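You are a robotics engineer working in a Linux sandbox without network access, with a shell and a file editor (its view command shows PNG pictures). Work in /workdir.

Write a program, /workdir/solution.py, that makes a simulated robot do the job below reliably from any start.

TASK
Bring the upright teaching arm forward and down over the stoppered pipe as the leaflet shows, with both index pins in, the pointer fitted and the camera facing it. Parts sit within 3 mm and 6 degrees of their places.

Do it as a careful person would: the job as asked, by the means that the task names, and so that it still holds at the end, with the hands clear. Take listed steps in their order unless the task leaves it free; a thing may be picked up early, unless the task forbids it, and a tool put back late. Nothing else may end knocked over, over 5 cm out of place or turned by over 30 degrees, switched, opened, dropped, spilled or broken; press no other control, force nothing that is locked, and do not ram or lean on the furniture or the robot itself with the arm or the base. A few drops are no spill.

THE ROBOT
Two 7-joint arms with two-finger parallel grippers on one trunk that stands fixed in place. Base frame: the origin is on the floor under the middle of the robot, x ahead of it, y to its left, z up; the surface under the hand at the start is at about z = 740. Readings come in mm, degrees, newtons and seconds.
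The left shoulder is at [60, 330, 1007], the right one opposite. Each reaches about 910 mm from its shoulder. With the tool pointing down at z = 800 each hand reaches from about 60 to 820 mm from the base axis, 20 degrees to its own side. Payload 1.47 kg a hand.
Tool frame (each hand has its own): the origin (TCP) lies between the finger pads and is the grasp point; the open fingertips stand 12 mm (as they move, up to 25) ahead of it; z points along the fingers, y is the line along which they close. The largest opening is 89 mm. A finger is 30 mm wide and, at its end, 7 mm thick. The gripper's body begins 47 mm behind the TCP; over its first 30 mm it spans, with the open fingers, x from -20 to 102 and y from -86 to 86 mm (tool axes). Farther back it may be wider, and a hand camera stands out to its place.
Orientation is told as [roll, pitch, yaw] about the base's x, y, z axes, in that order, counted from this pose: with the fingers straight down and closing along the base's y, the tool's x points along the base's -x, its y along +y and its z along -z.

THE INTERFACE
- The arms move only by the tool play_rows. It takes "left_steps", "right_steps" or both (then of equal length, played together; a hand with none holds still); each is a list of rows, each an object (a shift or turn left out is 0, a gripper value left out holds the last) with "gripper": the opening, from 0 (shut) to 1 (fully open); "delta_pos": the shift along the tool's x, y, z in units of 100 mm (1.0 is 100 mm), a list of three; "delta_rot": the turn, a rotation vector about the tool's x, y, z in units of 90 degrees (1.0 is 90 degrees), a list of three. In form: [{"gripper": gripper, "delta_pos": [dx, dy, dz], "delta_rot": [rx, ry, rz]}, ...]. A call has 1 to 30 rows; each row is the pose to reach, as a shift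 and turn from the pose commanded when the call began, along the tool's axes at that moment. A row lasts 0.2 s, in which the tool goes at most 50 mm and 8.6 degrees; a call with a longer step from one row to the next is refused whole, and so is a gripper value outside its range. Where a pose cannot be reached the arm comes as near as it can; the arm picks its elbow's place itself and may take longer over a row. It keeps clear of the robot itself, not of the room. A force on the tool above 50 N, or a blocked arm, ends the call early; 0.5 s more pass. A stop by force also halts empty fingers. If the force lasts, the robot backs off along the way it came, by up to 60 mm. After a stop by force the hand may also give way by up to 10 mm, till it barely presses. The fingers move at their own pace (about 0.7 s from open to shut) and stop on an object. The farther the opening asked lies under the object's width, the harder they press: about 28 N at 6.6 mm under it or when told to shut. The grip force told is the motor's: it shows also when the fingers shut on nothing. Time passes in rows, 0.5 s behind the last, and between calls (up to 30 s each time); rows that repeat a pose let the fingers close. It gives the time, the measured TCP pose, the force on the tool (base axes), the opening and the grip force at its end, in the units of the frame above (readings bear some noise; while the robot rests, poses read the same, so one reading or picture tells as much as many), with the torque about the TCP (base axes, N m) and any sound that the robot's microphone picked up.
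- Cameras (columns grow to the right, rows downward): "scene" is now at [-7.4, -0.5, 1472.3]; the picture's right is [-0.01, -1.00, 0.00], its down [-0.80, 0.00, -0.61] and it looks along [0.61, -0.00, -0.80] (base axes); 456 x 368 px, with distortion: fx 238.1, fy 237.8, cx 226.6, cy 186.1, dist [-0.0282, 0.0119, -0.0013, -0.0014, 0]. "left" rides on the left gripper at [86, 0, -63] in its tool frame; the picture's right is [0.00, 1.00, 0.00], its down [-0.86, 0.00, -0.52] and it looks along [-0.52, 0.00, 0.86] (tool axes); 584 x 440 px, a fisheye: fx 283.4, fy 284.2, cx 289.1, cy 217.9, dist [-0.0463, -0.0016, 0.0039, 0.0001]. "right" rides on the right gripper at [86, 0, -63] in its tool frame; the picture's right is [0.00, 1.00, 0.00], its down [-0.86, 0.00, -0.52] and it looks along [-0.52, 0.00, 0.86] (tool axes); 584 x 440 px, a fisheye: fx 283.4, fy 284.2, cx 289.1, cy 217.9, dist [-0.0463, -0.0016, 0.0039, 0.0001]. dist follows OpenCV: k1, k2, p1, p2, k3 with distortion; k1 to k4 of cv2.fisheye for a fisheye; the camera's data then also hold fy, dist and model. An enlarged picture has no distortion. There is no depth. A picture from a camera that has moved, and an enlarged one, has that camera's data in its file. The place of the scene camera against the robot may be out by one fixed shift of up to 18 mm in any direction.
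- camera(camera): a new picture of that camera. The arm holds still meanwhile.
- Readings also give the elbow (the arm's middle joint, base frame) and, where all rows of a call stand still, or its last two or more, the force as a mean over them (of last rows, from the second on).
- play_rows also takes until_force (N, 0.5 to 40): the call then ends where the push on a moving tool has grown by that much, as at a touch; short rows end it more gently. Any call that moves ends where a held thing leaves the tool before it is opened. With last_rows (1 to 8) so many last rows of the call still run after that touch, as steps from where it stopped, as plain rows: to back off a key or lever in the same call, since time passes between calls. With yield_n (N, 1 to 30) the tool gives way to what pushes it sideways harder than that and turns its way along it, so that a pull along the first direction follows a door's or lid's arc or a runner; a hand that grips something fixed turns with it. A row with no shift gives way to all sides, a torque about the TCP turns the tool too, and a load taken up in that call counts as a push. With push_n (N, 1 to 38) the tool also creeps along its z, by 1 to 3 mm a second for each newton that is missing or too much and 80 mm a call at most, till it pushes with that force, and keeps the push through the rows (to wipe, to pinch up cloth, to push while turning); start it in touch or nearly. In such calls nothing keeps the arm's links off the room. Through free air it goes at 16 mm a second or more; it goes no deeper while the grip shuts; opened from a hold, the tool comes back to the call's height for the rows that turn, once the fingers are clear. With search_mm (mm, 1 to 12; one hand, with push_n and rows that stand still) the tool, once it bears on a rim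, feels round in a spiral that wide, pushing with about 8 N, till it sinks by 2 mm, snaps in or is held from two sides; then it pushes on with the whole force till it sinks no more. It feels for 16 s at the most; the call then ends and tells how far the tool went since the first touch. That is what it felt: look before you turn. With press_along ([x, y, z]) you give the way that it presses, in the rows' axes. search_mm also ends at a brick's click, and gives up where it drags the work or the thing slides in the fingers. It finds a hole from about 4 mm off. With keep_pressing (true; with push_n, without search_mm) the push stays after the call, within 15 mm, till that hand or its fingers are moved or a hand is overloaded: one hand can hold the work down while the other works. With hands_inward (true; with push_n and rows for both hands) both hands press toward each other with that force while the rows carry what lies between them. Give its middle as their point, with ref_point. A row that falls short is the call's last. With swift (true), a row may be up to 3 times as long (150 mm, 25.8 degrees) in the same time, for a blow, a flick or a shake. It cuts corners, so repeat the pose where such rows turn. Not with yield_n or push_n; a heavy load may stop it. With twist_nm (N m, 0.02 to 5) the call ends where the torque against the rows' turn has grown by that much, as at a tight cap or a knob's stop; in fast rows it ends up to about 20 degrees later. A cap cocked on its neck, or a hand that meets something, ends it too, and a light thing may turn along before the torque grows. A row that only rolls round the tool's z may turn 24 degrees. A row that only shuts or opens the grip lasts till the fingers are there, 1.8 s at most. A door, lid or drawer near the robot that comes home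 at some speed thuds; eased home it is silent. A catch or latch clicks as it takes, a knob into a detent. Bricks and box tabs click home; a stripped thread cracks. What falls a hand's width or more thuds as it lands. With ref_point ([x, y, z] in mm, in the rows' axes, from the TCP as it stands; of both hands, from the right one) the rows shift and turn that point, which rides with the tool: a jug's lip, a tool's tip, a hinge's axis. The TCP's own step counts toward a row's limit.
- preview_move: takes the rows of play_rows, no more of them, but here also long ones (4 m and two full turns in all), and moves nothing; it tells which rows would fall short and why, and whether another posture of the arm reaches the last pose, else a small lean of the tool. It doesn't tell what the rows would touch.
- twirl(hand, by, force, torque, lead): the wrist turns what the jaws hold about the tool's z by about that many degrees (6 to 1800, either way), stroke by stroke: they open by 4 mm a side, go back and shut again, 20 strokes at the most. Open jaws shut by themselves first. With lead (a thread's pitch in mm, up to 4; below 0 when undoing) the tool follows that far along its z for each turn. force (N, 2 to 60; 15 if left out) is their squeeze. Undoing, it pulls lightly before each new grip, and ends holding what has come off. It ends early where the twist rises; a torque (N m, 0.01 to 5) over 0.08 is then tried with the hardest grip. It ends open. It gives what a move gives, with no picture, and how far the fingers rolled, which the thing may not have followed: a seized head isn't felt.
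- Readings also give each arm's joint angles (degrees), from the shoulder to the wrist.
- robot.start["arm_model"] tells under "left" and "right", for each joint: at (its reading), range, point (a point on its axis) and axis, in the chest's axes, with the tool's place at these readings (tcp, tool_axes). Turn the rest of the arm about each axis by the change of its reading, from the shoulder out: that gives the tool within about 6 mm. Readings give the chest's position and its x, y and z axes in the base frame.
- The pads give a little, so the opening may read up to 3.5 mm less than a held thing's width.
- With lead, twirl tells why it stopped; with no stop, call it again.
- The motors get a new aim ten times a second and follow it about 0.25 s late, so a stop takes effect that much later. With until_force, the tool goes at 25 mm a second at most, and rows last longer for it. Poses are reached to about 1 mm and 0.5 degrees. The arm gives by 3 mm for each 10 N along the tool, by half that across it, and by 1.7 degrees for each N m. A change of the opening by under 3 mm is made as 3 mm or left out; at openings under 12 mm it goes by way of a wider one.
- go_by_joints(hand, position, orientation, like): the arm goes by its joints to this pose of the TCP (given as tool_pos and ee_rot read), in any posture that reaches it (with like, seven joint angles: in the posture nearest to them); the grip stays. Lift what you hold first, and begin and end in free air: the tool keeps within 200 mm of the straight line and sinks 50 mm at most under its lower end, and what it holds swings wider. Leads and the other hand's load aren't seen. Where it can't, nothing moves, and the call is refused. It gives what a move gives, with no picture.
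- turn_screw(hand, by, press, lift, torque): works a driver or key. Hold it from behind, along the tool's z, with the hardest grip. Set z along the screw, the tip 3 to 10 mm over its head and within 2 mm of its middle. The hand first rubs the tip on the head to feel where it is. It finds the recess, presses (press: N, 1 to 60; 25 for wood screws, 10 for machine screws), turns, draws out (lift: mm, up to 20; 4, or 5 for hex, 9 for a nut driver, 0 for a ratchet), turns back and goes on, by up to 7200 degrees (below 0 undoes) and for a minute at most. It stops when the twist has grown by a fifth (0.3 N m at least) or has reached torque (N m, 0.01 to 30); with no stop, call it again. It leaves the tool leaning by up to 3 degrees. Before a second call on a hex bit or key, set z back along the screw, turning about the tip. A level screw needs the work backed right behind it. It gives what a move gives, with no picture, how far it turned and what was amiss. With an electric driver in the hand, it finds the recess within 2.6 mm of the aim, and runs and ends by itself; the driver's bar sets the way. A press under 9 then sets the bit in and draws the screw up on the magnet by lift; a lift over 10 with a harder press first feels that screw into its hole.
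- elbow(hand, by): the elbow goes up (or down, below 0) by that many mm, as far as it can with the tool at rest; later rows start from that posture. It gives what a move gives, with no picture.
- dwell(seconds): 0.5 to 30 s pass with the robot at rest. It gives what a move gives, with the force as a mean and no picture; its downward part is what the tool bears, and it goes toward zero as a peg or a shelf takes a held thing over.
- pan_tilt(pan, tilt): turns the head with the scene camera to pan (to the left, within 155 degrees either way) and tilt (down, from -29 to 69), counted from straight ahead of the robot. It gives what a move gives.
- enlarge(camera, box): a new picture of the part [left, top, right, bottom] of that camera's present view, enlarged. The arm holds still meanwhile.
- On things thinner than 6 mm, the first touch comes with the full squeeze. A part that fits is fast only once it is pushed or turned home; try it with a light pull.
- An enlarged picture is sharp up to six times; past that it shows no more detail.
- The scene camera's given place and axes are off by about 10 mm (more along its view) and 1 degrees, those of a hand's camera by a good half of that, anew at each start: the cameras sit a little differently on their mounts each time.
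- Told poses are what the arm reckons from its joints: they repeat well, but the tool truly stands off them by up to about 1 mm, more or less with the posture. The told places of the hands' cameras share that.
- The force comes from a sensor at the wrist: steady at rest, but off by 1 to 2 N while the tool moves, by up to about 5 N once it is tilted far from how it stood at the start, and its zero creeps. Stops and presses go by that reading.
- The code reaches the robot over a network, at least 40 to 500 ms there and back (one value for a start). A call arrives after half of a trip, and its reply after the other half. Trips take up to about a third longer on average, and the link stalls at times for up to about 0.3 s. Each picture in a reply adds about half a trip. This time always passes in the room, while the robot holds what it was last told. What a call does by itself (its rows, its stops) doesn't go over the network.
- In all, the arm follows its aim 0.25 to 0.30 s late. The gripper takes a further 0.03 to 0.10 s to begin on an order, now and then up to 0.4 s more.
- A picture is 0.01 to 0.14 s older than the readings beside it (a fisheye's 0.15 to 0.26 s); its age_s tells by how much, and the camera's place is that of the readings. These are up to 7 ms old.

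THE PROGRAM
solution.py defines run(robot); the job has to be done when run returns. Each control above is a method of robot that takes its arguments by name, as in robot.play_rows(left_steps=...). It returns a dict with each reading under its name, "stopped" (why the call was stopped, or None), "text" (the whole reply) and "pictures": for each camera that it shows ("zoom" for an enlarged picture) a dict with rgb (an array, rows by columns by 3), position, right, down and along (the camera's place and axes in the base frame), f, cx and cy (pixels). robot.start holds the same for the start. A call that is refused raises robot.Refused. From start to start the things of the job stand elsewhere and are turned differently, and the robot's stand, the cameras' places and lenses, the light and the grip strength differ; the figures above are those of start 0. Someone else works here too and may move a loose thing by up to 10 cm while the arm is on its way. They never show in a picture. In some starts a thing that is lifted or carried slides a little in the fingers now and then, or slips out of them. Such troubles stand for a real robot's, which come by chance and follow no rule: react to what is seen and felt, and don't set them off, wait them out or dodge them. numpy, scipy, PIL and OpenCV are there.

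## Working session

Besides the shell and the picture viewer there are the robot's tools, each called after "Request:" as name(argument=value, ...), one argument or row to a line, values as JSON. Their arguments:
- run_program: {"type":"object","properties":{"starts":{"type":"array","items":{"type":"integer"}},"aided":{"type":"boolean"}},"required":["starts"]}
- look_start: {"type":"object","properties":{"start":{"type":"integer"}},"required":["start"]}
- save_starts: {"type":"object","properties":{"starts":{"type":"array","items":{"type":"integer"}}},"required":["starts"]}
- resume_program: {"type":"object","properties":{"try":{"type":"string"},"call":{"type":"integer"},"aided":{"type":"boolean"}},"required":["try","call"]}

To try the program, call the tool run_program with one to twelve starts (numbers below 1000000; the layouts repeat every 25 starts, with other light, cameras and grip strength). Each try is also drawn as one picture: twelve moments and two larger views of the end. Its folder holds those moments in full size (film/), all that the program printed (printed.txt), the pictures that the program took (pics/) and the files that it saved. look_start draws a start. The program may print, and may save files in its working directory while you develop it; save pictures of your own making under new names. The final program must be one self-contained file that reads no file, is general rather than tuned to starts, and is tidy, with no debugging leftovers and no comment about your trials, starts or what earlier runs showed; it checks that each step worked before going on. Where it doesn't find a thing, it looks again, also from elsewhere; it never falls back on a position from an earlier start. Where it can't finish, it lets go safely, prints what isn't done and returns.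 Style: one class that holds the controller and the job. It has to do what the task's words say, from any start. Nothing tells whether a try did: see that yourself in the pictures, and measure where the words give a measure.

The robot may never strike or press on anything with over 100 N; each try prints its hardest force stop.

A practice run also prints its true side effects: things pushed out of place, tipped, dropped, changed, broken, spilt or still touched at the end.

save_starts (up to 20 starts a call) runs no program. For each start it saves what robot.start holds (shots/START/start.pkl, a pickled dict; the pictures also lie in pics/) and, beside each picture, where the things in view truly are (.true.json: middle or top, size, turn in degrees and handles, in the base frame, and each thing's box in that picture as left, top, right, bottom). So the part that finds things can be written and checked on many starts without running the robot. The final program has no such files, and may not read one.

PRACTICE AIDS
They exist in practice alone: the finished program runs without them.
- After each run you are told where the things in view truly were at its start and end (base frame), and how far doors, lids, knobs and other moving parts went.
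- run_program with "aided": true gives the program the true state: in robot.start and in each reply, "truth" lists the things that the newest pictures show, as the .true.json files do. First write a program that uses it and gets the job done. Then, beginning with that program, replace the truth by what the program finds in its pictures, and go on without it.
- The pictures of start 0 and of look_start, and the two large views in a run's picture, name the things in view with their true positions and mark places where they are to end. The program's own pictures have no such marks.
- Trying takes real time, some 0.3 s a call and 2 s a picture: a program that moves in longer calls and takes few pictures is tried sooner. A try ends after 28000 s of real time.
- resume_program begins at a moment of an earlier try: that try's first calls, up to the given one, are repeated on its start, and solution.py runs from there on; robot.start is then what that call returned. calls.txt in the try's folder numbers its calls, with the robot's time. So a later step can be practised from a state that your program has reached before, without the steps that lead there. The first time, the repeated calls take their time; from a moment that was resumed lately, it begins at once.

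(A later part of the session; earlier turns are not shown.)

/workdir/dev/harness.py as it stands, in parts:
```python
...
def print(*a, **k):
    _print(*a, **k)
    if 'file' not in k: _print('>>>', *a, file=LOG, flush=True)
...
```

```bash
cd /workdir; cat dev/harness.py; cat build.sh; cat dev/rec.sh; cat dev/show.py; ls runs 2>/dev/null | tail -20; ls
```

```text
# ======================= dev harness (not part of the final program) =======================
import pickle, time, traceback, sys
np.set_printoptions(precision=1, suppress=True, linewidth=200)
LOG = open('log.txt', 'w')
def log(*a): print(*a, file=LOG, flush=True)
_print = print
def print(*a, **k):
    _print(*a, **k)
    if 'file' not in k: _print('>>>', *a, file=LOG, flush=True)
def six(t): return np.r_[t[:3, 3], Rotation.from_matrix(t[:3, :3]).as_rotvec(degrees=True)]
def rpy(t): return Rotation.from_matrix(t[:3, :3] @ DOWN).as_euler('xyz', degrees=True)
def slim(p): return {k: v for k, v in p.items() if k not in ('soft', 'masks')}
import warnings; warnings.filterwarnings('ignore', message='Gimbal')
class Dev(TeachingArmJob):
    n = 0; pics = []; fits = []; truth = {}; states = {}
    def call(self, control, **a):
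        try: r = super().call(control, **a); self.n += 1
        except self.robot.Refused as e: log('  REFUSED', control, str(a)[:200], e); self.n += 1; raise
        if r.get('truth'): self.truth = r['truth']
        h = self.hand
        if control in ('play_rows', 'go_by_joints') and h:
            rows = a.get(h + '_steps', [])
            extra = [l for l in r['text'].split('\n') if l and not l.startswith(('t:', 'left_', 'right_', 'chest', 'head', 'stop', 'truth')) and 'joints allow' not in l]
            log('  #%d t%.0f' % (self.n, r['t']), control[:2], h[0], len(rows), {k: v for k, v in a.items() if k in ('until_force', 'push_n')} or '',
                self.tool(h)[:3, 3], rpy(self.tool(h)).round(), 'F', np.array(r[h + '_force']), 'op', r[h + '_opening'],
                'J', self.joints(h).round().astype(int).tolist(), ('dJ%.0f' % abs(self.joints(h) - a['like']).max() if 'like' in a else ''), (r['stopped'] or '')[:150], ' '.join(extra)[:200])
        return r
    def develop(self, camera, shot):
        p = super().develop(camera, shot); p['n'] = self.n; p['truth'] = self.truth
        if camera != 'scene': p['tool'] = self.tool(camera); p['opening'] = self.state[camera + '_opening']
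        self.pics.append(p); return p
    def tr(self, word):
        return [(t['centre'], t.get('yaw'), t.get('tilt')) for t in self.truth if word in t['name']]
    def tang(self): return [t['now'] for w in JOINTS for t in self.truth if t['name'].endswith(w) and 'now' in t]
    def refine(self, pictures, things=(), kit_spread=(0,) * 9, reaches=(5, 3, 1.5, 0.8), but=()):
        out = super().refine(pictures, things, kit_spread, reaches, but)
        who = next(f.name for f in traceback.extract_stack()[-2::-1] if f.name not in ('fit', '<genexpr>', 'best_fit'))
        self.fits.append(dict(who=who, pics=[p['n'] for p in pictures], things=things, kit_spread=kit_spread, reaches=reaches, but=but, out=tuple(out), kit=self.kit, angles=self.angles, fitted=dict(self.fitted)))
        log('  fit%d' % (len(self.fits) - 1), who, [p['n'] for p in pictures], *([t[0], six(inv(t[2]) @ p @ inv(t[1]) @ t[2])] for t, p in zip(things, out[2])),
            *(('kit', six(inv(self.kit) @ out[0])[:3], out[1]) if any(kit_spread) else ()), 'share', np.array(out[3]) * 100,
            *(('TRUE', self.tang()) if who == 'measure' else ()))
        return out
    def calibrate(self):
        log('rough kit', six(self.kit), 'leaflet', six(self.leaflet_place))
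        super().calibrate()
        with np.printoptions(precision=2): log('kit', six(self.kit), 'mounts', *(six(self.eye[h] @ inv(self.told_eye[h])) for h in HANDS))
        for s, k, p in self.loose: log('  loose %.2f' % s, k, middle_of(k, p), p[:3, 2])
    def examine(self, kind, place, pictures, lean=0.5):
        r, share = super().examine(kind, place, pictures, lean)
        log('  examine', kind, 'share %.2f' % share, 'pics', [p['n'] for p in pictures], apply(r, (0, 0, max(c[:, 2].max() for c, _ in PARTS[kind]['shapes']) / 2)), 'tilt %.0f' % angle_between(r[:3, 2], Z), r[:2, 2], 'TRUE', self.tr(kind if kind != 'pipe' else 'practice'))
        return r, share
    def study(self, kind, place):
        log('  study', kind, middle_of(kind, place)); return super().study(kind, place)
    def survey(self, *pictures):
        super().survey(*pictures)
        if len(pictures) < 5: log('  survey', [p['n'] for p in pictures], *('%s%.2f%s/%.0f' % (k[:3], s, middle_of(k, p).round().astype(int).tolist(), angle_between(p[:3, 2], Z)) for s, k, p in self.loose), 'TRUE', self.kind and self.tr(self.kind if self.kind != 'pipe' else 'practice'))
    def put_down(self):
        super().put_down(); log('  put down', self.kind, middle_of(*self.loose[-1][1:]), 'tilt %.0f' % angle_between(self.loose[-1][2][:3, 2], Z))
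    def travel(self, route, opening=None):
        if self.held is None or DROPS.get(self.name, 0) <= 0 or (self.aim[self.hand] @ self.held)[2, 3] > 1100 or RNG.random() < 0.15: return super().travel(route, opening)
        DROPS[self.name] -= 1; hand, (goal, corners, _) = self.hand, route
        way = np.vstack([np.linspace(a, b, int(length([a, b]) / 10) + 2)[1:] for a, b in zip(corners, corners[1:])])
        tools = self.chain(hand, way)[0]; k = int(RNG.integers(0, len(way)))
        for c in corners[1:]:
            i = np.argmin(abs(way - c).sum(1))
            if i < k: self.go_by_joints(tools[i], way[i])
        self.go_by_joints(tools[k], way[k]); pace = RNG.uniform(15, 40); path = []
        for t in tools[k + 1:]:
            d, a = apart(t, path[-1] if path else tools[k])
            if d > pace or a > 5: path.append(t)
        path = (path + [path[-1] if path else tools[k]] * 4)[:4]; rows = []; log('  DROP', self.name, 'from', (tools[k] @ self.held)[:3, 3], 'pace %.0f' % pace)
        for i, t in enumerate(path):
            c = six(inv(self.aim[hand]) @ t); rows.append(dict(delta_pos=(c[:3] / 100).tolist(), delta_rot=(c[3:] / 90).tolist()))
            if i >= 1: rows[-1]['gripper'] = (self.opening() + 10) / WIDEST
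        try: self.call('play_rows', **{hand + '_steps': rows})
        except self.robot.Refused: self.set_fingers(self.opening() + 10)
        self.aim[hand] = self.tool(hand); self.set_fingers(0); self.check_grip(); self.held = None
        raise RuntimeError('forced drop left the part in the fingers')
    def inspect(self, name):
        r = super().inspect(name); log('  inspect', name, None if r is None else (misfit(SEATS[name][0], self.fitted[name]), self.fitted[name][:2, 2] * 57.3), 'TRUE', self.tr(SEATS[name][0] if name != 'pipe' else 'practice'), self.tang()); return r
    def plan_pick(self, name, place):
        t0 = time.time(); r = super().plan_pick(name, place); log('  pick', name, r and r[:3], '%.1fs' % (time.time() - t0)); return r
    def persist(self, step, *a):
        log('STEP', step.__name__, *a, 'call', self.n)
        self.states[self.n] = pickle.loads(pickle.dumps({k: v for k, v in self.__dict__.items() if k not in ('robot', 'troubles', 'state', 'lens', 'steps')}))
        self.states[self.n]['state'] = {k: v for k, v in self.state.items() if k not in ('pictures', 'text')}
        if not DROPS: return super().persist(step, *a)
        try: return super().persist(step, *a)
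        except self.troubles as e:
            print('STEP FAILED', a, e)
            if self.held is not None or a in (('pipe',), ()): raise
RESUME = None; DROPS = {}; RNG = np.random.default_rng()
def make(robot):
    if not RESUME: return Dev(robot)
    import glob
    d = pickle.load(open(glob.glob('/workdir/runs/%s*/dev.pkl' % RESUME[0])[0], 'rb')); st = d['states'][RESUME[1]]
    job = Dev.__new__(Dev); job.__dict__.update(st); job.robot = robot; job.troubles = (RuntimeError, robot.Refused)
    job.__dict__.setdefault('trail', {h: [] for h in HANDS}); job.fitted = job.fitted if isinstance(job.fitted, dict) else {n: pose() for n in job.fitted}
    job.state.update(robot.start); job.lens = d.get('lens') or {h: next(p for n, p in d['pics'].items() if p['camera'] == h and p.get('model') == 'fisheye') for h in HANDS}
    job.n = RESUME[1]; k = sorted(d['states']).index(RESUME[1]) + d.get('first', 0) if len(RESUME) < 3 else RESUME[2]
    job.first = k; steps = job.steps()[k:]; job.steps = lambda: steps
    return job
def run(robot):
    job = make(robot); t0 = time.time()
    try:
        job.work()
    except Exception:
        log(traceback.format_exc()); _print(traceback.format_exc()[-900:])
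    finally:
        _print('real %.0fs, robot %.0fs, %d calls' % (time.time() - t0, job.state['t'], job.n))
        pickle.dump(dict(pics={p['n']: slim(p) for p in job.pics}, fits=job.fits, states=job.states, eye=job.eye, told_eye=job.told_eye, kit=job.kit, first=getattr(job, 'first', 0), lens={h: slim(p) for h, p in job.lens.items()}), open('dev.pkl', 'wb'))
#!/bin/bash
cd /workdir; cat src/[a-f]_*.py > solution.py
if [ "$1" = dev ]; then cat dev/harness.py >> solution.py; fi
if [ -n "$2" ]; then echo "$2" >> solution.py; fi
cat src/[a-f]_*.py > dev/cur.py; python3 -m py_compile solution.py && rm -rf __pycache__
#!/bin/bash
# rec.sh RUN [FROM] [TO] [WIDTH]: recovery summary
f=$(ls /workdir/runs/$1*/log.txt | head -1)
awk -v a="${2:-STEP}" -v b="$3" 'index($0,a){on=1} b!="" && on && index($0,b){exit} on' $f | grep -E "^STEP|DROP|>>>|examine [a-z]|study|pick|put down|inspect [a-z]|survey|stopped|REFUSED|Error|push_n" | sed -E 's/ +/ /g; s/\[ /[/g; s/ J \[[^]]*\]//; s/array//g; s/np.float64//g; s/[()]//g; s/\.0\b//g; s/stopped in row ([0-9]+) [a-z ]+: the force on the tool changed.*/TOUCH\1/; s/.until_force.: /uf/; s/, / /g; s/\.( |\])/\1/g; s/-0( |\])/0\1/g' | cut -c1-${4:-200}
# usage: show.py run fitindex... (fN) or picture numbers (pN); writes m.png
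import sys,pickle,glob
exec(open('/workdir/dev/cur.py').read())
np.set_printoptions(precision=2,suppress=True,linewidth=200)
def load(run):
    d=pickle.load(open(glob.glob(f'/workdir/runs/{run}*/dev.pkl')[0],'rb'))
    for p in d['pics'].values():p['soft']=cv2.GaussianBlur(p['rgb'].astype(np.float32),(0,0),.6)
    return d
def tile(f,ims,cols):
    h=max(i.shape[0] for i in ims);w=max(i.shape[1] for i in ims);M=np.zeros((-(-len(ims)//cols)*h,min(cols,len(ims))*w,3),np.uint8)
    for k,i in enumerate(ims):M[k//cols*h:k//cols*h+i.shape[0],k%cols*w:k%cols*w+i.shape[1]]=i
    cv2.imwrite(f,M[...,::-1])
def overlay(p,shapes,label='',sc=1):
    im=cv2.resize(p['rgb'],None,fx=sc,fy=sc,interpolation=cv2.INTER_AREA if sc<1 else cv2.INTER_CUBIC)
    if shapes:
        m=outline(p,p['eye'],shapes,[solid(c) for c,_ in shapes])
        if len(m['size']):
            e,f=find_edges(p,m,shapes,.8);ok=f&(norm(e-m['pixel'],axis=1)*m['size']<np.maximum(.5,.8*m['size']))
            for u,g in zip(m['pixel'],ok):cv2.circle(im,tuple(((u+.5)*sc-.5).round().astype(int).tolist()),1,(0,255,0) if g else(255,0,255),-1)
    im=np.ascontiguousarray(im if p['camera']=='scene' else im[::-1,::-1]);cv2.putText(im,label,(3,13),0,.5,(255,255,0));return im
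def job_for(d,kit=None,angles=None,fitted=()):
    j=TeachingArmJob.__new__(TeachingArmJob);j.kit=d['kit'] if kit is None else kit;j.angles=np.zeros(3) if angles is None else angles;j.fitted=fitted if isinstance(fitted,dict) else {n:pose() for n in fitted};j.leaflet=[];j.holder=[];j.loose=[]
    for s in d['states'].values():j.leaflet=s['leaflet'] or j.leaflet
    return j
def fit_shapes(d,F,out=None):
    kit,angles,places,_=out or F['out'];j=job_for(d,fitted=F['fitted'])
    return [s for t,pl in zip(F['things'],places) for s in moved(pl,PARTS[t[0]]['shapes'])]+[(c,col if any(F['kit_spread']) else None) for c,col in kit_shapes(kit,angles)]+j.fitted_shapes(kit,angles,F['but'])
if __name__=='__main__':
    ims=[];sc=.75;cols=4
    for a in sys.argv[1:]:
        if a[0]=='s':sc=float(a[1:])
        elif a[0]=='c':cols=int(a[1:])
        elif a[0]=='f':
            F=d['fits'][int(a[1:])]
            ims+=[overlay(d['pics'][n],fit_shapes(d,F),f'{run} {a} {F["who"]} p{n}',sc) for n in F['pics']]
        elif a[0]=='k':ims.append(overlay(d['pics'][int(a[1:])],kit_shapes(d['kit'],np.zeros(3))+[(c,'plain') for c,_ in job_for(d).leaflet],a,sc))
        elif a[0]=='p':ims.append(overlay(d['pics'][int(a[1:])],[],f'{run} {a}',sc))
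        else:run=a;d=load(a)
    tile('/workdir/m.png',ims,cols)
024_start4
025_start1
025_start2
025_start4
025_start5
026_start10
026_start25
026_start34
026_start6
026_start7
026_start8
027_start28
027_start36
027_start50
027_start59
027_start7
028_start26
028_start29
028_start32
028_start61
build.sh
dev
m.png
m2.png
mont.py
pics
runs
shots
solution.py
src
start0
tr.py
```

```bash
cd /workdir; dev/rec.sh 028_start61 "STEP install stopper" "" 170 | grep -v survey | head -150
```

```text
STEP install stopper call 121
 pick stopper 'left' [-0.9 0.5 0 ] 0 0 53.824700651784745 6.6s
 examine stopper share 0.92 pics [129] [686.4 410.1 748.9] tilt 0 [0 0] TRUE [[687 410 748] 34 0]
 DROP stopper from [621.4 -3.5 811.7] pace 27
>>> Trying again: the stopper slipped out of the fingers.
 pick stopper 'left' [-0.5 0.9 0 ] 0 4 37.824700651784745 2.2s
 examine stopper share 0.89 pics [145] [629.1 -63.9 760.9] tilt 0 [0 0] TRUE [[629 -64 760] 19 0]
 DROP stopper from [624.6 -11.5 810 ] pace 20
>>> Trying again: the stopper slipped out of the fingers.
 pick stopper 'left' [0.7 0.7 0 ] 0 0 53.60602689904441 2.4s
 examine stopper share 0.44 pics [160] [634.8 -36.3 765.8] tilt 55 [-0.6 0.6] TRUE [[626 -13 797] 20 0]
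 study stopper [656.2 -17.5 764.9]
 examine stopper share 0.13 pics [166 170 176] [648.7 -15.1 770.1] tilt 94 [0.9 -0.5] TRUE [[626 -13 797] 20 0]
 pick stopper 'left' [0.7 0.7 0 ] 0 0 53.60602689904441 2.5s
 examine stopper share 0.47 pics [185] [634.4 -35.7 765.8] tilt 55 [-0.3 0.8] TRUE [[626 -13 797] 20 0]
 study stopper [655 -23.3 764.9]
 examine stopper share 0.23 pics [190 194 200] [653.3 -11.5 767.5] tilt 81 [1 0] TRUE [[626 -13 797] 20 0]
 pick stopper 'left' [-0.7 -0.7 0 ] 0 8 38 1.8s
 examine stopper share 0.07 pics [208] [647.8 -18.8 768.3] tilt 90 [0.8 -0.6] TRUE [[626 -13 797] 20 0]
 study stopper [650.9 -19.9 768.3]
 examine stopper share 0.18 pics [212 216 222] [652.9 -12.2 767.8] tilt 83 [1 0] TRUE [[626 -13 797] 20 0]
 pick stopper 'left' [0.7 0.7 0 ] 0 0 53.60602689904441 2.4s
 examine stopper share 0.49 pics [231] [634.6 -36.5 765.8] tilt 55 [-0.1 0.8] TRUE [[626 -13 797] 20 0]
 study stopper [653.4 -21.4 764.9]
 examine stopper share 0.23 pics [236 240 246] [653.3 -11.8 767.8] tilt 80 [1 0] TRUE [[626 -13 797] 20 0]
 pick stopper 'left' [-0.9 -0.5 0 ] 0 12 42 0.5s
 examine stopper share 0.00 pics [254] [650.6 -18.4 765.8] tilt 55 [0.4 -0.7] TRUE [[626 -13 797] 20 0]
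 study stopper [652.2 -21.3 768.1]
 examine stopper share 0.23 pics [258 262 268] [653.1 -12 766.9] tilt 82 [1 0] TRUE [[626 -13 797] 20 0]
 pick stopper 'left' [0.7 0.7 0 ] 0 0 53.60602689904441 2.2s
 examine stopper share 0.49 pics [277] [634.4 -36.3 765.8] tilt 55 [-0.1 0.8] TRUE [[626 -13 797] 20 0]
 study stopper [654 -21.3 764.9]
 examine stopper share 0.22 pics [282 286 292] [653.1 -11.6 767.4] tilt 81 [1 0] TRUE [[626 -13 797] 20 0]
 pick stopper 'left' [-0.9 -0.5 0 ] 0 12 42 0.6s
 examine stopper share 0.02 pics [300] [654.6 -21.3 765.8] tilt 55 [0.5 -0.6] TRUE [[626 -13 797] 20 0]
 study stopper [651.2 -21.8 768.1]
 examine stopper share 0.21 pics [304 308 314] [652.7 -11.9 768.3] tilt 80 [1 0] TRUE [[626 -13 797] 20 0]
 pick stopper 'left' [0.7 0.7 0 ] 0 0 53.60602689904441 2.8s
 examine stopper share 0.44 pics [323] [634.7 -36.6 765.8] tilt 55 [-0.2 0.8] TRUE [[626 -13 797] 20 0]
 study stopper [653.5 -21.1 764.9]
 examine stopper share 0.22 pics [328 332 338] [653.2 -11.7 767.6] tilt 80 [1 0] TRUE [[626 -13 797] 20 0]
>>> Trying again: the stopper could not be picked up.
 pick stopper 'left' [-0.9 -0.5 0 ] 0 12 42 1.7s
 examine stopper share 0.10 pics [346] [655 -18.8 768.3] tilt 90 [0.7 -0.7] TRUE [[626 -13 797] 20 0]
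 study stopper [651.9 -21.4 768.3]
 examine stopper share 0.22 pics [350 354 360] [653.1 -12 767 ] tilt 82 [1 0] TRUE [[626 -13 797] 20 0]
 pick stopper 'left' [-0.7 -0.7 0 ] 0 4 38 1.8s
 examine stopper share 0.10 pics [368] [656.1 -19.7 768.3] tilt 90 [0.5 -0.9] TRUE [[626 -13 797] 20 0]
 study stopper [651.5 -21.3 768.3]
 examine stopper share 0.22 pics [372 376 382] [652.9 -11.6 767.9] tilt 82 [1 0] TRUE [[626 -13 797] 20 0]
 pick stopper 'left' [-0.9 -0.5 0 ] 0 12 42 0.6s
 examine stopper share 0.02 pics [390] [655 -18.7 765.8] tilt 55 [0.5 -0.6] TRUE [[626 -13 797] 20 0]
 study stopper [652.1 -21 768.1]
 examine stopper share 0.22 pics [394 398 404] [652.9 -11.7 767.3] tilt 83 [1 0] TRUE [[626 -13 797] 20 0]
 pick stopper 'left' [-0.7 -0.7 0 ] 0 4 38 1.9s
 examine stopper share 0.10 pics [412] [655.2 -21.3 768.3] tilt 90 [0.6 -0.8] TRUE [[626 -13 797] 20 0]
 study stopper [652.3 -21 768.3]
 examine stopper share 0.24 pics [416 420 426] [652.8 -12.1 767.3] tilt 82 [1 0] TRUE [[626 -13 797] 20 0]
 pick stopper 'left' [0.7 0.7 0 ] 0 0 53.60602689904441 2.5s
 examine stopper share 0.44 pics [435] [634.5 -36.4 765.8] tilt 55 [-0.2 0.8] TRUE [[626 -13 797] 20 0]
 study stopper [654.2 -21.2 764.9]
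 examine stopper share 0.20 pics [440 444 450] [653 -11.7 767.1] tilt 84 [1 0] TRUE [[626 -13 797] 20 0]
 pick stopper 'left' [-0.7 -0.7 0 ] 0 8 38 1.7s
 examine stopper share 0.04 pics [458] [650.1 -15.7 768.3] tilt 90 [0.5 -0.8] TRUE [[626 -13 797] 20 0]
 study stopper [650.8 -20.3 768.3]
 examine stopper share 0.17 pics [462 466 472] [658.3 -17.7 760.6] tilt 59 [-0.7 0.4] TRUE [[626 -13 797] 20 0]
 pick stopper 'left' [-0.7 -0.7 0 ] 0 4 38 1.8s
 examine stopper share 0.12 pics [480] [655.4 -20 768.3] tilt 90 [0.8 -0.6] TRUE [[626 -13 797] 20 0]
 study stopper [652.1 -20.7 768.3]
 examine stopper share 0.20 pics [484 488 494] [652.8 -11.7 767.8] tilt 82 [1 0] TRUE [[626 -13 797] 20 0]
 pick stopper 'left' [0.7 0.7 0 ] 0 0 53.60602689904441 2.7s
 examine stopper share 0.47 pics [503] [635.4 -36.6 765.8] tilt 55 [-0.3 0.8] TRUE [[626 -13 797] 20 0]
 study stopper [653.9 -21.2 764.9]
 examine stopper share 0.24 pics [508 512 518] [653.4 -12.1 766.8] tilt 82 [1 -0.1] TRUE [[626 -13 797] 20 0]
>>> Trying again: the stopper could not be picked up.
 pick stopper 'left' [-0.7 -0.7 0 ] 0 4 38 2.4s
 examine stopper share 0.07 pics [526] [656.8 -17.7 768.3] tilt 90 [0.7 -0.7] TRUE [[626 -13 797] 20 0]
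 study stopper [652.3 -20.1 768.3]
 examine stopper share 0.20 pics [530 534 540] [653.1 -11.9 767.2] tilt 83 [1 0] TRUE [[626 -13 797] 20 0]
 pick stopper 'left' [-0.9 -0.5 0 ] 0 12 42 2.1s
 examine stopper share 0.08 pics [548] [654.8 -21.6 768.3] tilt 90 [0.7 -0.8] TRUE [[626 -13 797] 20 0]
 study stopper [651.8 -21.2 768.3]
 examine stopper share 0.22 pics [552 556 562] [653.1 -12 767.2] tilt 82 [1 0] TRUE [[626 -13 797] 20 0]
 pick stopper 'left' [-0.9 -0.5 0 ] 0 12 42 1.9s
 examine stopper share 0.07 pics [570] [654.4 -19.7 768.3] tilt 90 [0.6 -0.8] TRUE [[626 -13 797] 20 0]
 study stopper [652 -20.5 768.3]
 examine stopper share 0.24 pics [574 578 584] [653.2 -12.1 766.9] tilt 81 [1 0] TRUE [[626 -13 797] 20 0]
 pick stopper 'left' [-0.9 -0.5 0 ] 0 12 42 1.8s
 examine stopper share 0.09 pics [592] [655.2 -19.2 768.3] tilt 90 [0.6 -0.8] TRUE [[626 -13 797] 20 0]
 study stopper [651.8 -21.3 768.3]
 examine stopper share 0.23 pics [596 600 606] [652.8 -11.8 767.5] tilt 81 [1 0] TRUE [[626 -13 797] 20 0]
 pick stopper 'left' [0.7 0.7 0 ] 0 0 53.60602689904441 2.4s
 examine stopper share 0.44 pics [615] [634.7 -36.5 765.8] tilt 55 [-0.2 0.8] TRUE [[626 -13 797] 20 0]
 study stopper [654.3 -20.7 764.9]
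 examine stopper share 0.21 pics [620 624 630] [653.1 -11.8 767.2] tilt 83 [1 0] TRUE [[626 -13 797] 20 0]
 pick stopper 'left' [-0.9 -0.5 0 ] 0 12 42 0.6s
 examine stopper share 0.04 pics [638] [655.2 -21.1 765.8] tilt 55 [0.4 -0.7] TRUE [[626 -13 797] 20 0]
 study stopper [651.4 -21.5 768.1]
 examine stopper share 0.24 pics [642 646 652] [652.8 -11.9 767.4] tilt 82 [1 0] TRUE [[626 -13 797] 20 0]
 pick stopper 'left' [-0.7 -0.7 0 ] 0 4 38 1.8s
 examine stopper share 0.08 pics [660] [656.3 -19.2 768.3] tilt 90 [0.7 -0.7] TRUE [[626 -13 797] 20 0]
 study stopper [651.6 -20.4 768.3]
 examine stopper share 0.20 pics [664 668 674] [652.6 -11.8 767.6] tilt 84 [1 0] TRUE [[626 -13 797] 20 0]
 pick stopper 'left' [-0.7 -0.7 0 ] 0 4 38 1.8s
 examine stopper share 0.09 pics [682] [655.1 -20.3 768.3] tilt 90 [0.7 -0.7] TRUE [[626 -13 797] 20 0]
 study stopper [651.7 -21.1 768.3]
 examine stopper share 0.17 pics [686 690 696] [657.9 -17.2 760.7] tilt 61 [-0.8 0.4] TRUE [[626 -13 797] 20 0]
>>> Trying again: the stopper could not be picked up.
 pick stopper 'left' [-0.7 -0.7 0 ] 0 4 38 1.8s
 examine stopper share 0.08 pics [704] [654.7 -21.8 768.3] tilt 90 [0.8 -0.5] TRUE [[626 -13 797] 20 0]
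 study stopper [652.4 -20.6 768.3]
 examine stopper share 0.24 pics [708 712 718] [653.4 -11.9 766.5] tilt 81 [1 0] TRUE [[626 -13 797] 20 0]
 pick stopper 'left' [-0.9 -0.5 0 ] 0 12 42 1.6s
 examine stopper share 0.07 pics [726] [654.5 -19.5 768.3] tilt 90 [0.6 -0.8] TRUE [[626 -13 797] 20 0]
 study stopper [651.7 -21 768.3]
 examine stopper share 0.19 pics [730 734 740] [653.1 -12.4 767 ] tilt 83 [1 -0.1] TRUE [[626 -13 797] 20 0]
 pick stopper 'left' [-0.9 -0.5 0 ] 0 12 42 1.6s
 examine stopper share 0.06 pics [748] [656.7 -19.5 768.3] tilt 90 [0.5 -0.9] TRUE [[626 -13 797] 20 0]
 study stopper [651.9 -21 768.3]
 examine stopper share 0.19 pics [752 756 762] [653.3 -12.2 766.9] tilt 83 [1 0] TRUE [[626 -13 797] 20 0]
 pick stopper 'left' [-0.7 -0.7 0 ] 0 4 38 1.9s
 examine stopper share 0.08 pics [770] [654.6 -20.8 768.3] tilt 90 [0.8 -0.6] TRUE [[626 -13 797] 20 0]
 study stopper [651.9 -20.8 768.3]
 examine stopper share 0.23 pics [774 778 784] [653.2 -11.8 767.4] tilt 80 [1 0] TRUE [[626 -13 797] 20 0]
 pick stopper 'left' [-0.9 -0.5 0 ] 0 12 42 1.6s
 examine stopper share 0.13 pics [792] [653.6 -23.8 768.3] tilt 90 [0.5 -0.8] TRUE [[626 -13 797] 20 0]
 study stopper [652.2 -21.2 768.3]
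 examine stopper share 0.21 pics [796 800 806] [653.1 -12.1 766.9] tilt 83 [1 0] TRUE [[626 -13 797] 20 0]
 pick stopper 'left' [-0.9 -0.5 0 ] 0 12 42 1.6s
 examine stopper share 0.05 pics [814] [655.1 -18.3 768.3] tilt 90 [0.6 -0.8] TRUE [[626 -13 797] 20 0]
 study stopper [651.7 -20.9 768.3]
 examine stopper share 0.21 pics [818 822 828] [652.9 -11.9 767.1] tilt 83 [1 0] TRUE [[626 -13 797] 20 0]
 pick stopper 'left' [-0.9 -0.5 0 ] 0 12 42 1.6s
 examine stopper share 0.11 pics [836] [655.6 -18.2 768.3] tilt 90 [0.5 -0.9] TRUE [[626 -13 797] 20 0]
 study stopper [652 -21 768.3]
 examine stopper share 0.21 pics [840 844 850] [653.2 -12.1 766.9] tilt 83 [1 0] TRUE [[626 -13 797] 20 0]
 pick stopper 'left' [-0.7 -0.7 0 ] 0 4 38 1.7s
 examine stopper share 0.09 pics [858] [656.2 -18.7 768.3] tilt 90 [0.7 -0.7] TRUE [[626 -13 797] 20 0]
 study stopper [651.9 -21.1 768.3]
 examine stopper share 0.23 pics [862 866 872] [653.1 -12.1 767.2] tilt 81 [1 0] TRUE [[626 -13 797] 20 0]
>>> STEP FAILED 'stopper' the stopper could not be picked up
STEP swing 0 call 872
STEP swing 1 call 893
STEP swing 2 call 909
STEP true_up call 927
STEP install shoulder pin call 933
 pick shoulder pin 'left' [-0.3 1  0 ] 0 0 25 0.8s
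 examine pin share 0.77 pics [940] [564.4 244.9 748.6] tilt 90 [-1 -0.2] TRUE [[565 245 748] -76 90 [475 96 748] -97 90]
 DROP shoulder pin from [597.8 228 842.9] pace 25
>>> Trying again: the pin slipped out of the fingers.
```

```bash
cd /workdir; dev/rec.sh 028_start26 "STEP install pipe" "" 190 | grep -v survey | head -60; ls runs/028_start26 runs/028_start26/pics | head -30; ls runs/028_start26/pics | wc -l
```

```text
STEP install pipe call 62
 pick pipe 'left' [1 0 0] 0 0 54 1.0s
 examine pipe share 0.86 pics [66] [461.9 191 758.1] tilt 0 [0 0] TRUE [[462 190 758] 160 0]
 DROP pipe from [557.3 -14.4 786.9] pace 39
>>> Trying again: the pipe slipped out of the fingers.
 pick pipe 'left' [0.3 -1  0 ] -20 0 54.00000000000001 1.3s
 examine pipe share 0.67 pics [84] [563 -21 767.9] tilt 90 [0.9 0.3] TRUE [[563 -21 767] 111 90]
 DROP pipe from [383.7 156.8 794.4] pace 28
>>> Trying again: the pipe slipped out of the fingers.
 pick pipe 'left' [-1 0 0] -15 0 54 3.1s
 examine pipe share 0.74 pics [103] [323.4 162.1 756 ] tilt 90 [0.4 0.9] TRUE [[323 162 755] 155 90]
 pick pipe 'left' [-0.9 0.4 0 ] 60 0 53.99999999793762 1.1s
 examine pipe share 0.79 pics [108] [322.8 162 756 ] tilt 90 [0.4 0.9] TRUE [[323 162 755] 155 90]
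 #123 t225 pl l 9 {uf4} [607.2 -9.4 792.2] [0 -30 15] F [1.8 -0.7 0.1] op 32 TOUCH6
 #124 t230 pl l 4 {'push_n': 6} [607.8 -9 786.7] [0 -31 15] F [2.2 -0.4 0.6] op 32 stopped in row 4 left hand: it sank and bears again or is held from two sides; the commanded pose is now th
 inspect pipe [-0.1 -0.1 -0.4] [0.5 0.1] TRUE [[623 -5 770] 69 0] [0 0 0]
STEP install stopper call 128
 pick stopper 'left' [-0.3 1  0 ] 0 0 53.95614511214637 2.4s
 examine stopper share 0.92 pics [136] [662.1 286.6 748.6] tilt 0 [0 0] TRUE [[663 286 748] 131 0]
 #142 t264 go l 0 [596.2 288.3 880.5] [-1 -1 14] F [0.5 -0.2 2.5] op 0 dJ11 stopped left hand: the held thing left the tool; the commanded pose is now the measured one 
>>> Trying again: the stopper slipped out of the fingers.
 pick stopper 'left' [0.9 0.5 0 ] 0 12 41.824700651784745 4.5s
 examine stopper share 0.90 pics [151] [649.2 249.3 748.6] tilt 0 [0 0] TRUE [[650 249 748] 149 0]
 DROP stopper from [461.1 29.5 816.8] pace 23
>>> Trying again: the stopper slipped out of the fingers.
 pick stopper 'left' [-0.9 0.5 0 ] 0 0 53.824700651784745 2.2s
 examine stopper share 0.54 pics [167] [445.8 42.4 748.5] tilt 180 [0 0] TRUE [[446 42 748] -159 180]
 study stopper [443.9 41.2 752.6]
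 examine stopper share 0.79 pics [171 175 180] [445.6 42 741.3] tilt 1 [0 0] TRUE [[446 42 748] -159 180]
 pick stopper 'left' [1 0 0] 0 0 54.12855017171282 3.0s
 examine stopper share 0.77 pics [183] [445.8 42 741.3] tilt 1 [0 0] TRUE [[446 42 748] -159 180]
 #196 t373 pl l 12 {uf4} [620 -12.2 817.2] [1 28 -90] F [1.7 -0.7 1.1] op 32 TOUCH12
>>> The stopper is not in its seat.
 inspect stopper None TRUE [[622 2 796] -165 180] [0 0 0]
 pick stopper 'left' [0.7 -0.7 0 ] 0 0 54 0.5s
 examine stopper share 0.00 pics [214] [645.7 10.5 765.5] tilt 55 [0.6 0.6] TRUE [[622 2 796] -165 180]
 study stopper [648 12.8 767.8]
 examine stopper share 0.16 pics [220 224 229] [623.6 26.3 755 ] tilt 7 [-0.1 0.1] TRUE [[622 2 796] -165 180]
 pick stopper 'right' [1  0.3 0 ] 20 12 42 0.8s
 examine stopper share 0.04 pics [245] [622.7 24.9 765.5] tilt 55 [-0.1 0.8] TRUE [[622 2 796] -165 180]
 study stopper [621.9 26.5 767.8]
 examine stopper share 0.16 pics [255 259 264] [631.1 28.3 753.4] tilt 174 [-0.1 -0.1] TRUE [[622 2 796] -165 180]
 pick stopper 'left' [1 0 0] 20 0 54 0.5s
 examine stopper share 0.08 pics [276] [630.5 24.4 765.5] tilt 55 [0 0.8] TRUE [[622 2 796] -165 180]
 study stopper [627.5 25.2 767.8]
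 examine stopper share 0.17 pics [281 285 290] [628.1 21.5 757.8] tilt 9 [0 0.2] TRUE [[622 2 796] -165 180]
 pick stopper 'left' [1 0 0] 20 0 54 0.5s
 examine stopper share 0.07 pics [302] [626.6 23.4 765.5] tilt 55 [0.1 0.8] TRUE [[622 2 796] -165 180]
 study stopper [626.2 24.8 767.8]
 examine stopper share 0.16 pics [307 311 316] [629.9 22.3 759 ] tilt 90 [0.2 1 ] TRUE [[622 2 796] -165 180]
 pick stopper 'left' [1 0 0] 20 0 54 0.6s
 examine stopper share 0.05 pics [328] [623.7 25.4 765.5] tilt 55 [0.2 0.8] TRUE [[622 2 796] -165 180]
 study stopper [626.5 25.6 767.8]
 examine stopper share 0.17 pics [333 337 342] [628.6 21.2 758 ] tilt 8 [0 0.1] TRUE [[622 2 796] -165 180]
 pick stopper 'left' [1  -0.3 0 ] 20 0 54 0.6s
 examine stopper share 0.06 pics [354] [624.7 25.7 765.5] tilt 55 [0.2 0.8] TRUE [[622 2 796] -165 180]
 study stopper [626.9 24.9 767.8]
 examine stopper share 0.18 pics [359 363 368] [628.5 21.2 758 ] tilt 7 [0 0.1] TRUE [[622 2 796] -165 180]
 pick stopper 'left' [1 0 0] 20 0 54 0.6s
 examine stopper share 0.04 pics [380] [628.6 23 765.5] tilt 55 [-0.1 0.8] TRUE [[622 2 796] -165 180]
runs/028_start26:
calls.txt
film
film.png
log.txt
pics
printed.txt
solution.py

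runs/028_start26/pics:
000_left.json
000_left.png
000_right.json
000_right.png
000_scene.json
000_scene.png
005_zoom.json
005_zoom.png
007_zoom.json
007_zoom.png
009_zoom.json
009_zoom.png
014_right.json
014_right.png
018_right.json
018_right.png
022_zoom.json
022_zoom.png
027_zoom.json
027_zoom.png
416
```

```bash
cd /workdir; dev/rec.sh 028_start61 "STEP install shoulder pin" "" 170 | grep -v survey | head -90; cat runs/028_start61/printed.txt | tail -22
```

```text
STEP install shoulder pin call 933
 pick shoulder pin 'left' [-0.3 1  0 ] 0 0 25 0.8s
 examine pin share 0.77 pics [940] [564.4 244.9 748.6] tilt 90 [-1 -0.2] TRUE [[565 245 748] -76 90 [475 96 748] -97 90]
 DROP shoulder pin from [597.8 228 842.9] pace 25
>>> Trying again: the pin slipped out of the fingers.
 pick shoulder pin 'left' [0 1 0] 0 0 41 2.7s
 examine pin share 0.79 pics [951] [474.9 95.6 748.6] tilt 90 [-1 0.1] TRUE [[323 155 748] 57 90 [475 96 748] -97 90]
 inspect shoulder pin [-0.6 -0.6 1.1] [-1  -1.1] TRUE [[323 155 748] 57 90 [600 141 845] -90 92] [39.7 69.5 70.3]
STEP install elbow pin call 969
 pick elbow pin 'left' [-0.5 -0.9 0 ] -35 0 41 0.7s
 examine pin share 0.89 pics [975] [323.4 155.2 748.6] tilt 90 [0.8 -0.5] TRUE [[323 155 748] 57 90 [600 141 845] -90 92]
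 DROP elbow pin from [302.9 121.6 804.2] pace 24
>>> Trying again: the pin slipped out of the fingers.
 pick elbow pin 'left' [-0.3 -1  0 ] 0 0 41 0.3s
 examine pin share 0.84 pics [990] [313.9 63.8 748.6] tilt 90 [0.9 -0.3] TRUE [[314 64 748] -108 90 [600 141 845] -90 92]
 DROP elbow pin from [343.9 88.5 821.1] pace 31
>>> Trying again: the pin slipped out of the fingers.
 pick elbow pin 'left' [-1  -0.3 0 ] 0 0 41 0.3s
 examine pin share 0.84 pics [1004] [330.9 82.8 748.6] tilt 90 [0.3 -0.9] TRUE [[331 83 748] 18 90 [600 141 845] -90 92]
 inspect elbow pin [0.7 -2.3 14.2] [0.9 -3.6] TRUE [[621 62 895] -90 95 [600 141 845] -90 92] [39.7 69.5 70.3]
 inspect elbow pin [0.9 -2.6 13.8] [1.9 -3.8] TRUE [[621 62 895] -90 95 [600 141 845] -90 92] [39.7 69.5 70.3]
 inspect elbow pin [0.3 -0.9 0.8] [1.1 -1.9] TRUE [[634 61 896] -90 92 [600 141 845] -90 92] [39.8 69.6 70.3]
STEP true_up call 1030
STEP install pointer call 1041
 pick pointer 'right' [0 1 0] 0 0 40 0.5s
 examine pointer share 0.80 pics [1044] [560.7 -173 796.8] tilt 1 [0 0] TRUE [[561 -174 797] -128 1]
 DROP pointer from [625.4 -21.8 908.6] pace 36
>>> Trying again: the pointer slipped out of the fingers.
 pick pointer 'right' [-1  0.3 0 ] 0 -4 24.000000000000004 0.5s
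 examine pointer share 0.59 pics [1061] [664.5 -138.7 747.3] tilt 86 [-0.1 -1 ] TRUE [[665 -141 747] 171 86]
 DROP pointer from [632.2 -133.8 817 ] pace 27
>>> Trying again: the pointer slipped out of the fingers.
 pick pointer 'right' [0.7 0.7 0 ] 0 0 40 0.4s
 examine pointer share 0.71 pics [1076] [688 -228 746.9] tilt 85 [0.4 -0.9] TRUE [[688 -229 747] -155 86]
 pick pointer 'right' [-0.9 -0.4 0 ] 0 0 39.99997680110859 0.4s
 examine pointer share 0.66 pics [1082] [688.5 -226.7 747 ] tilt 86 [0.4 -0.9] TRUE [[688 -229 747] -155 86]
 inspect pointer [-1.5 1.1 2.4] [-1.7 2 ] TRUE [[623 -4 849] -94 2] [40.9 71 70.2]
 inspect pointer [-0.5 0  -1.5] [-1.2 0.3] TRUE [[623 -4 849] -94 2] [40.9 71 70.2]
 inspect pointer [1  -0.2 1.4] [0.8 -0.2] TRUE [[623 -5 848] -91 2] [41.3 71 69.3]
STEP true_up call 1124
STEP install camera call 1176
 pick camera 'right' [-0.7 0.7 0 ] 0 0 70 0.3s
 examine camera share 0.58 pics [1180] [402.4 -138.2 775.3] tilt 0 [0 0] TRUE [[403 -139 775] -131 0]
 DROP camera from [507.2 -108.6 817.9] pace 18
>>> Trying again: the camera slipped out of the fingers.
 pick camera 'right' [-0.9 0.5 0 ] 0 0 70 0.4s
 examine camera share 0.75 pics [1196] [527.2 -101.6 775.3] tilt 0 [0 0] TRUE [[528 -102 775] -117 0]
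 DROP camera from [540.9 -97.7 797.2] pace 18
>>> Trying again: the camera slipped out of the fingers.
 pick camera 'right' [-1  0.3 0 ] 15 0 70 0.7s
 examine camera share 0.70 pics [1214] [565.8 -91.5 775.3] tilt 0 [0 0] TRUE [[567 -91 775] -113 0]
 pick camera 'right' [-0.9 0.4 0 ] 0 0 70.00268137386554 0.5s
 examine camera share 0.73 pics [1217] [566.3 -91 775.2] tilt 0 [0 0] TRUE [[567 -91 775] -113 0]
 inspect camera [-0.6 1.4 -1.8] [-0.4 1.7] TRUE [[668 -54 787] -90 0] [40.2 69.9 69.3]
>>> The teaching arm is set up.
Trying again: the pipe slipped out of the fingers.
Trying again: the pipe slipped out of the fingers.
Trying again: the stopper slipped out of the fingers.
Trying again: the stopper slipped out of the fingers.
Trying again: the stopper could not be picked up.
Trying again: the stopper could not be picked up.
Trying again: the stopper could not be picked up.
STEP FAILED ('stopper',) the stopper could not be picked up
Trying again: the pin slipped out of the fingers.
Trying again: the pin slipped out of the fingers.
Trying again: the pin slipped out of the fingers.
Trying again: the pointer slipped out of the fingers.
Trying again: the pointer slipped out of the fingers.
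Trying again: the camera slipped out of the fingers.
Trying again: the camera slipped out of the fingers.
The teaching arm is set up.
real 2061s, robot 2621s, 1238 calls
```

```bash
cd /workdir; python3 - <<'X'
import cv2, numpy as np
ims=[]
for n in (167,171,175,180,183):
    im=cv2.imread(f'runs/028_start26/pics/{n:03d}_zoom.png')
    if im is None: print('no',n); continue
    ims.append(cv2.resize(im,(400,int(400*im.shape[0]/im.shape[1])))[::-1,::-1])
import glob
print(sorted(glob.glob('runs/028_start26/pics/1[6-9]*.png')))
for n in (189,190,191,192,193,194,195):
    im=cv2.imread(f'runs/028_start26/pics/{n:03d}_zoom.png')
    if im is not None: ims.append(cv2.resize(im,(400,int(400*im.shape[0]/im.shape[1])))[::-1,::-1])
h=max(i.shape[0] for i in ims)
M=np.zeros((h*2,1600,3),np.uint8)
for k,i in enumerate(ims[:8]): M[k//4*h:k//4*h+i.shape[0],k%4*400:k%4*400+400]=i
cv2.imwrite('m.png',M)
X
```

```text
no 167
no 171
no 175
no 180
['runs/028_start26/pics/166_zoom.png', 'runs/028_start26/pics/177_left.png', 'runs/028_start26/pics/183_zoom.png', 'runs/028_start26/pics/198_left.png'][ WARN:0@0.012] global loadsave.cpp:275 findDecoder imread_('runs/028_start26/pics/167_zoom.png'): can't open/read file: check file path/integrity
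[ WARN:0@0.012] global loadsave.cpp:275 findDecoder imread_('runs/028_start26/pics/171_zoom.png'): can't open/read file: check file path/integrity
[ WARN:0@0.012] global loadsave.cpp:275 findDecoder imread_('runs/028_start26/pics/175_zoom.png'): can't open/read file: check file path/integrity
[ WARN:0@0.012] global loadsave.cpp:275 findDecoder imread_('runs/028_start26/pics/180_zoom.png'): can't open/read file: check file path/integrity
[ WARN:0@0.034] global loadsave.cpp:275 findDecoder imread_('runs/028_start26/pics/189_zoom.png'): can't open/read file: check file path/integrity
[ WARN:0@0.034] global loadsave.cpp:275 findDecoder imread_('runs/028_start26/pics/190_zoom.png'): can't open/read file: check file path/integrity
[ WARN:0@0.034] global loadsave.cpp:275 findDecoder imread_('runs/028_start26/pics/191_zoom.png'): can't open/read file: check file path/integrity
[ WARN:0@0.034] global loadsave.cpp:275 findDecoder imread_('runs/028_start26/pics/192_zoom.png'): can't open/read file: check file path/integrity
[ WARN:0@0.034] global loadsave.cpp:275 findDecoder imread_('runs/028_start26/pics/193_zoom.png'): can't open/read file: check file path/integrity
[ WARN:0@0.034] global loadsave.cpp:275 findDecoder imread_('runs/028_start26/pics/194_zoom.png'): can't open/read file: check file path/integrity
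[ WARN:0@0.034] global loadsave.cpp:275 findDecoder imread_('runs/028_start26/pics/195_zoom.png'): can't open/read file: check file path/integrity
```

View /workdir/m.png

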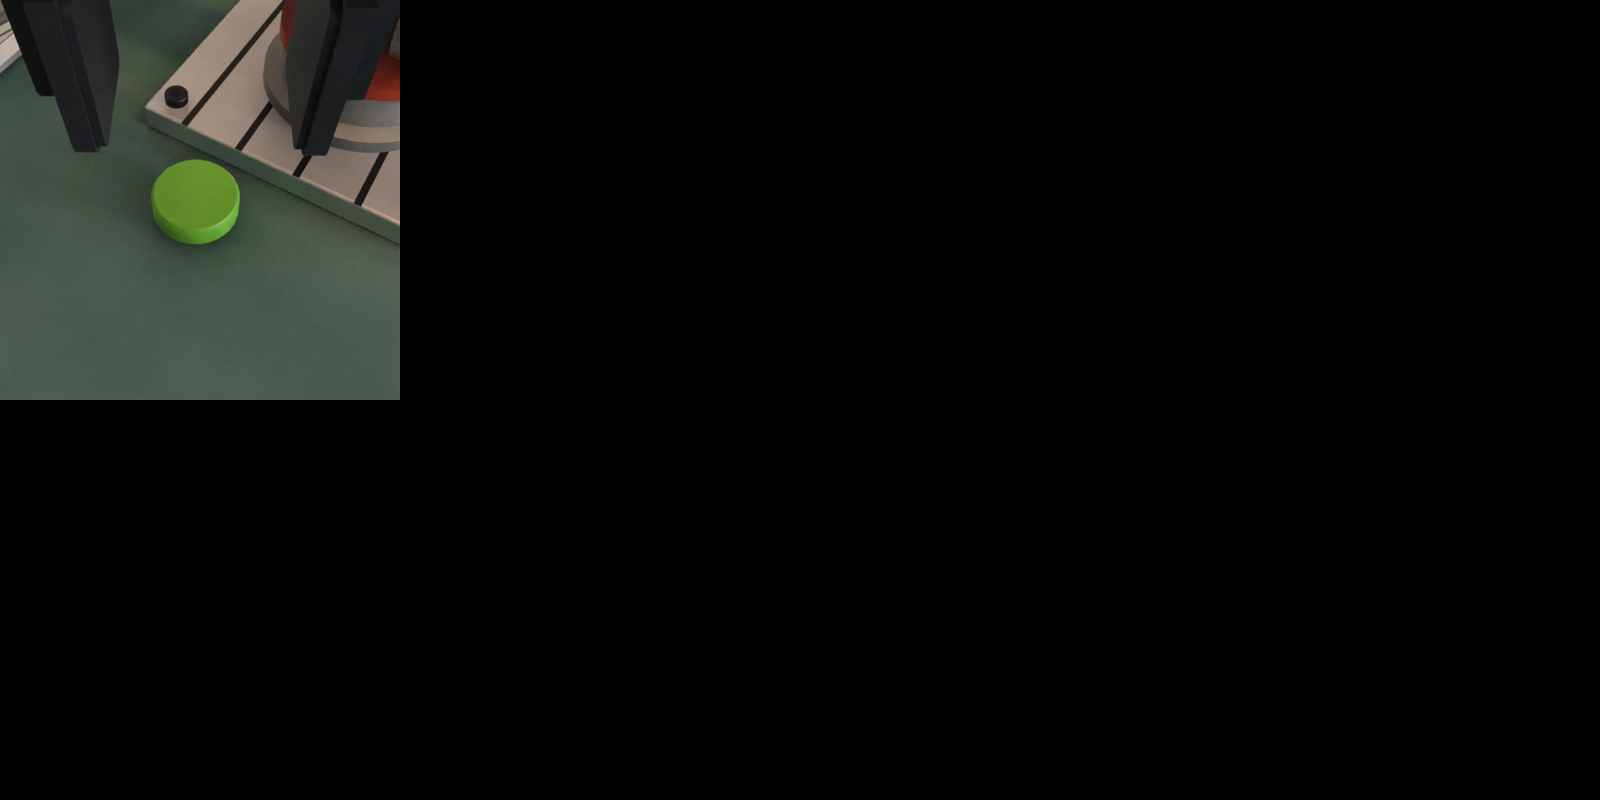

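```bash
cd /workdir; python3 - <<'X'
import cv2, numpy as np, glob
fs=[f for f in sorted(glob.glob('runs/028_start26/pics/*.png'), key=lambda f:int(f.split('/')[-1].split('_')[0])) if 198<=int(f.split('/')[-1].split('_')[0])<=270]
print(fs)
fs=[f for f in fs if 'zoom' in f][:10]
ims=[]
for f in fs:
    im=cv2.imread(f); im=np.ascontiguousarray(cv2.resize(im,(320,int(320*im.shape[0]/im.shape[1])))[::-1,::-1]); cv2.putText(im,f.split('/')[-1],(3,13),0,.5,(0,255,255)); ims.append(im)
h=max(i.shape[0] for i in ims)
M=np.zeros((h*2,1600,3),np.uint8)
for k,i in enumerate(ims): M[k//5*h:k//5*h+i.shape[0],k%5*320:k%5*320+320]=i
cv2.imwrite('m.png',M)
X
```

```text
['runs/028_start26/pics/198_left.png', 'runs/028_start26/pics/201_zoom.png', 'runs/028_start26/pics/204_left.png', 'runs/028_start26/pics/205_zoom.png', 'runs/028_start26/pics/209_left.png', 'runs/028_start26/pics/210_zoom.png', 'runs/028_start26/pics/214_left.png', 'runs/028_start26/pics/215_zoom.png', 'runs/028_start26/pics/219_zoom.png', 'runs/028_start26/pics/227_zoom.png', 'runs/028_start26/pics/230_zoom.png', 'runs/028_start26/pics/237_zoom.png', 'runs/028_start26/pics/242_zoom.png', 'runs/028_start26/pics/245_zoom.png', 'runs/028_start26/pics/248_left.png', 'runs/028_start26/pics/252_zoom.png', 'runs/028_start26/pics/258_left.png', 'runs/028_start26/pics/259_zoom.png', 'runs/028_start26/pics/262_left.png', 'runs/028_start26/pics/263_zoom.png', 'runs/028_start26/pics/267_left.png', 'runs/028_start26/pics/268_zoom.png']
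```

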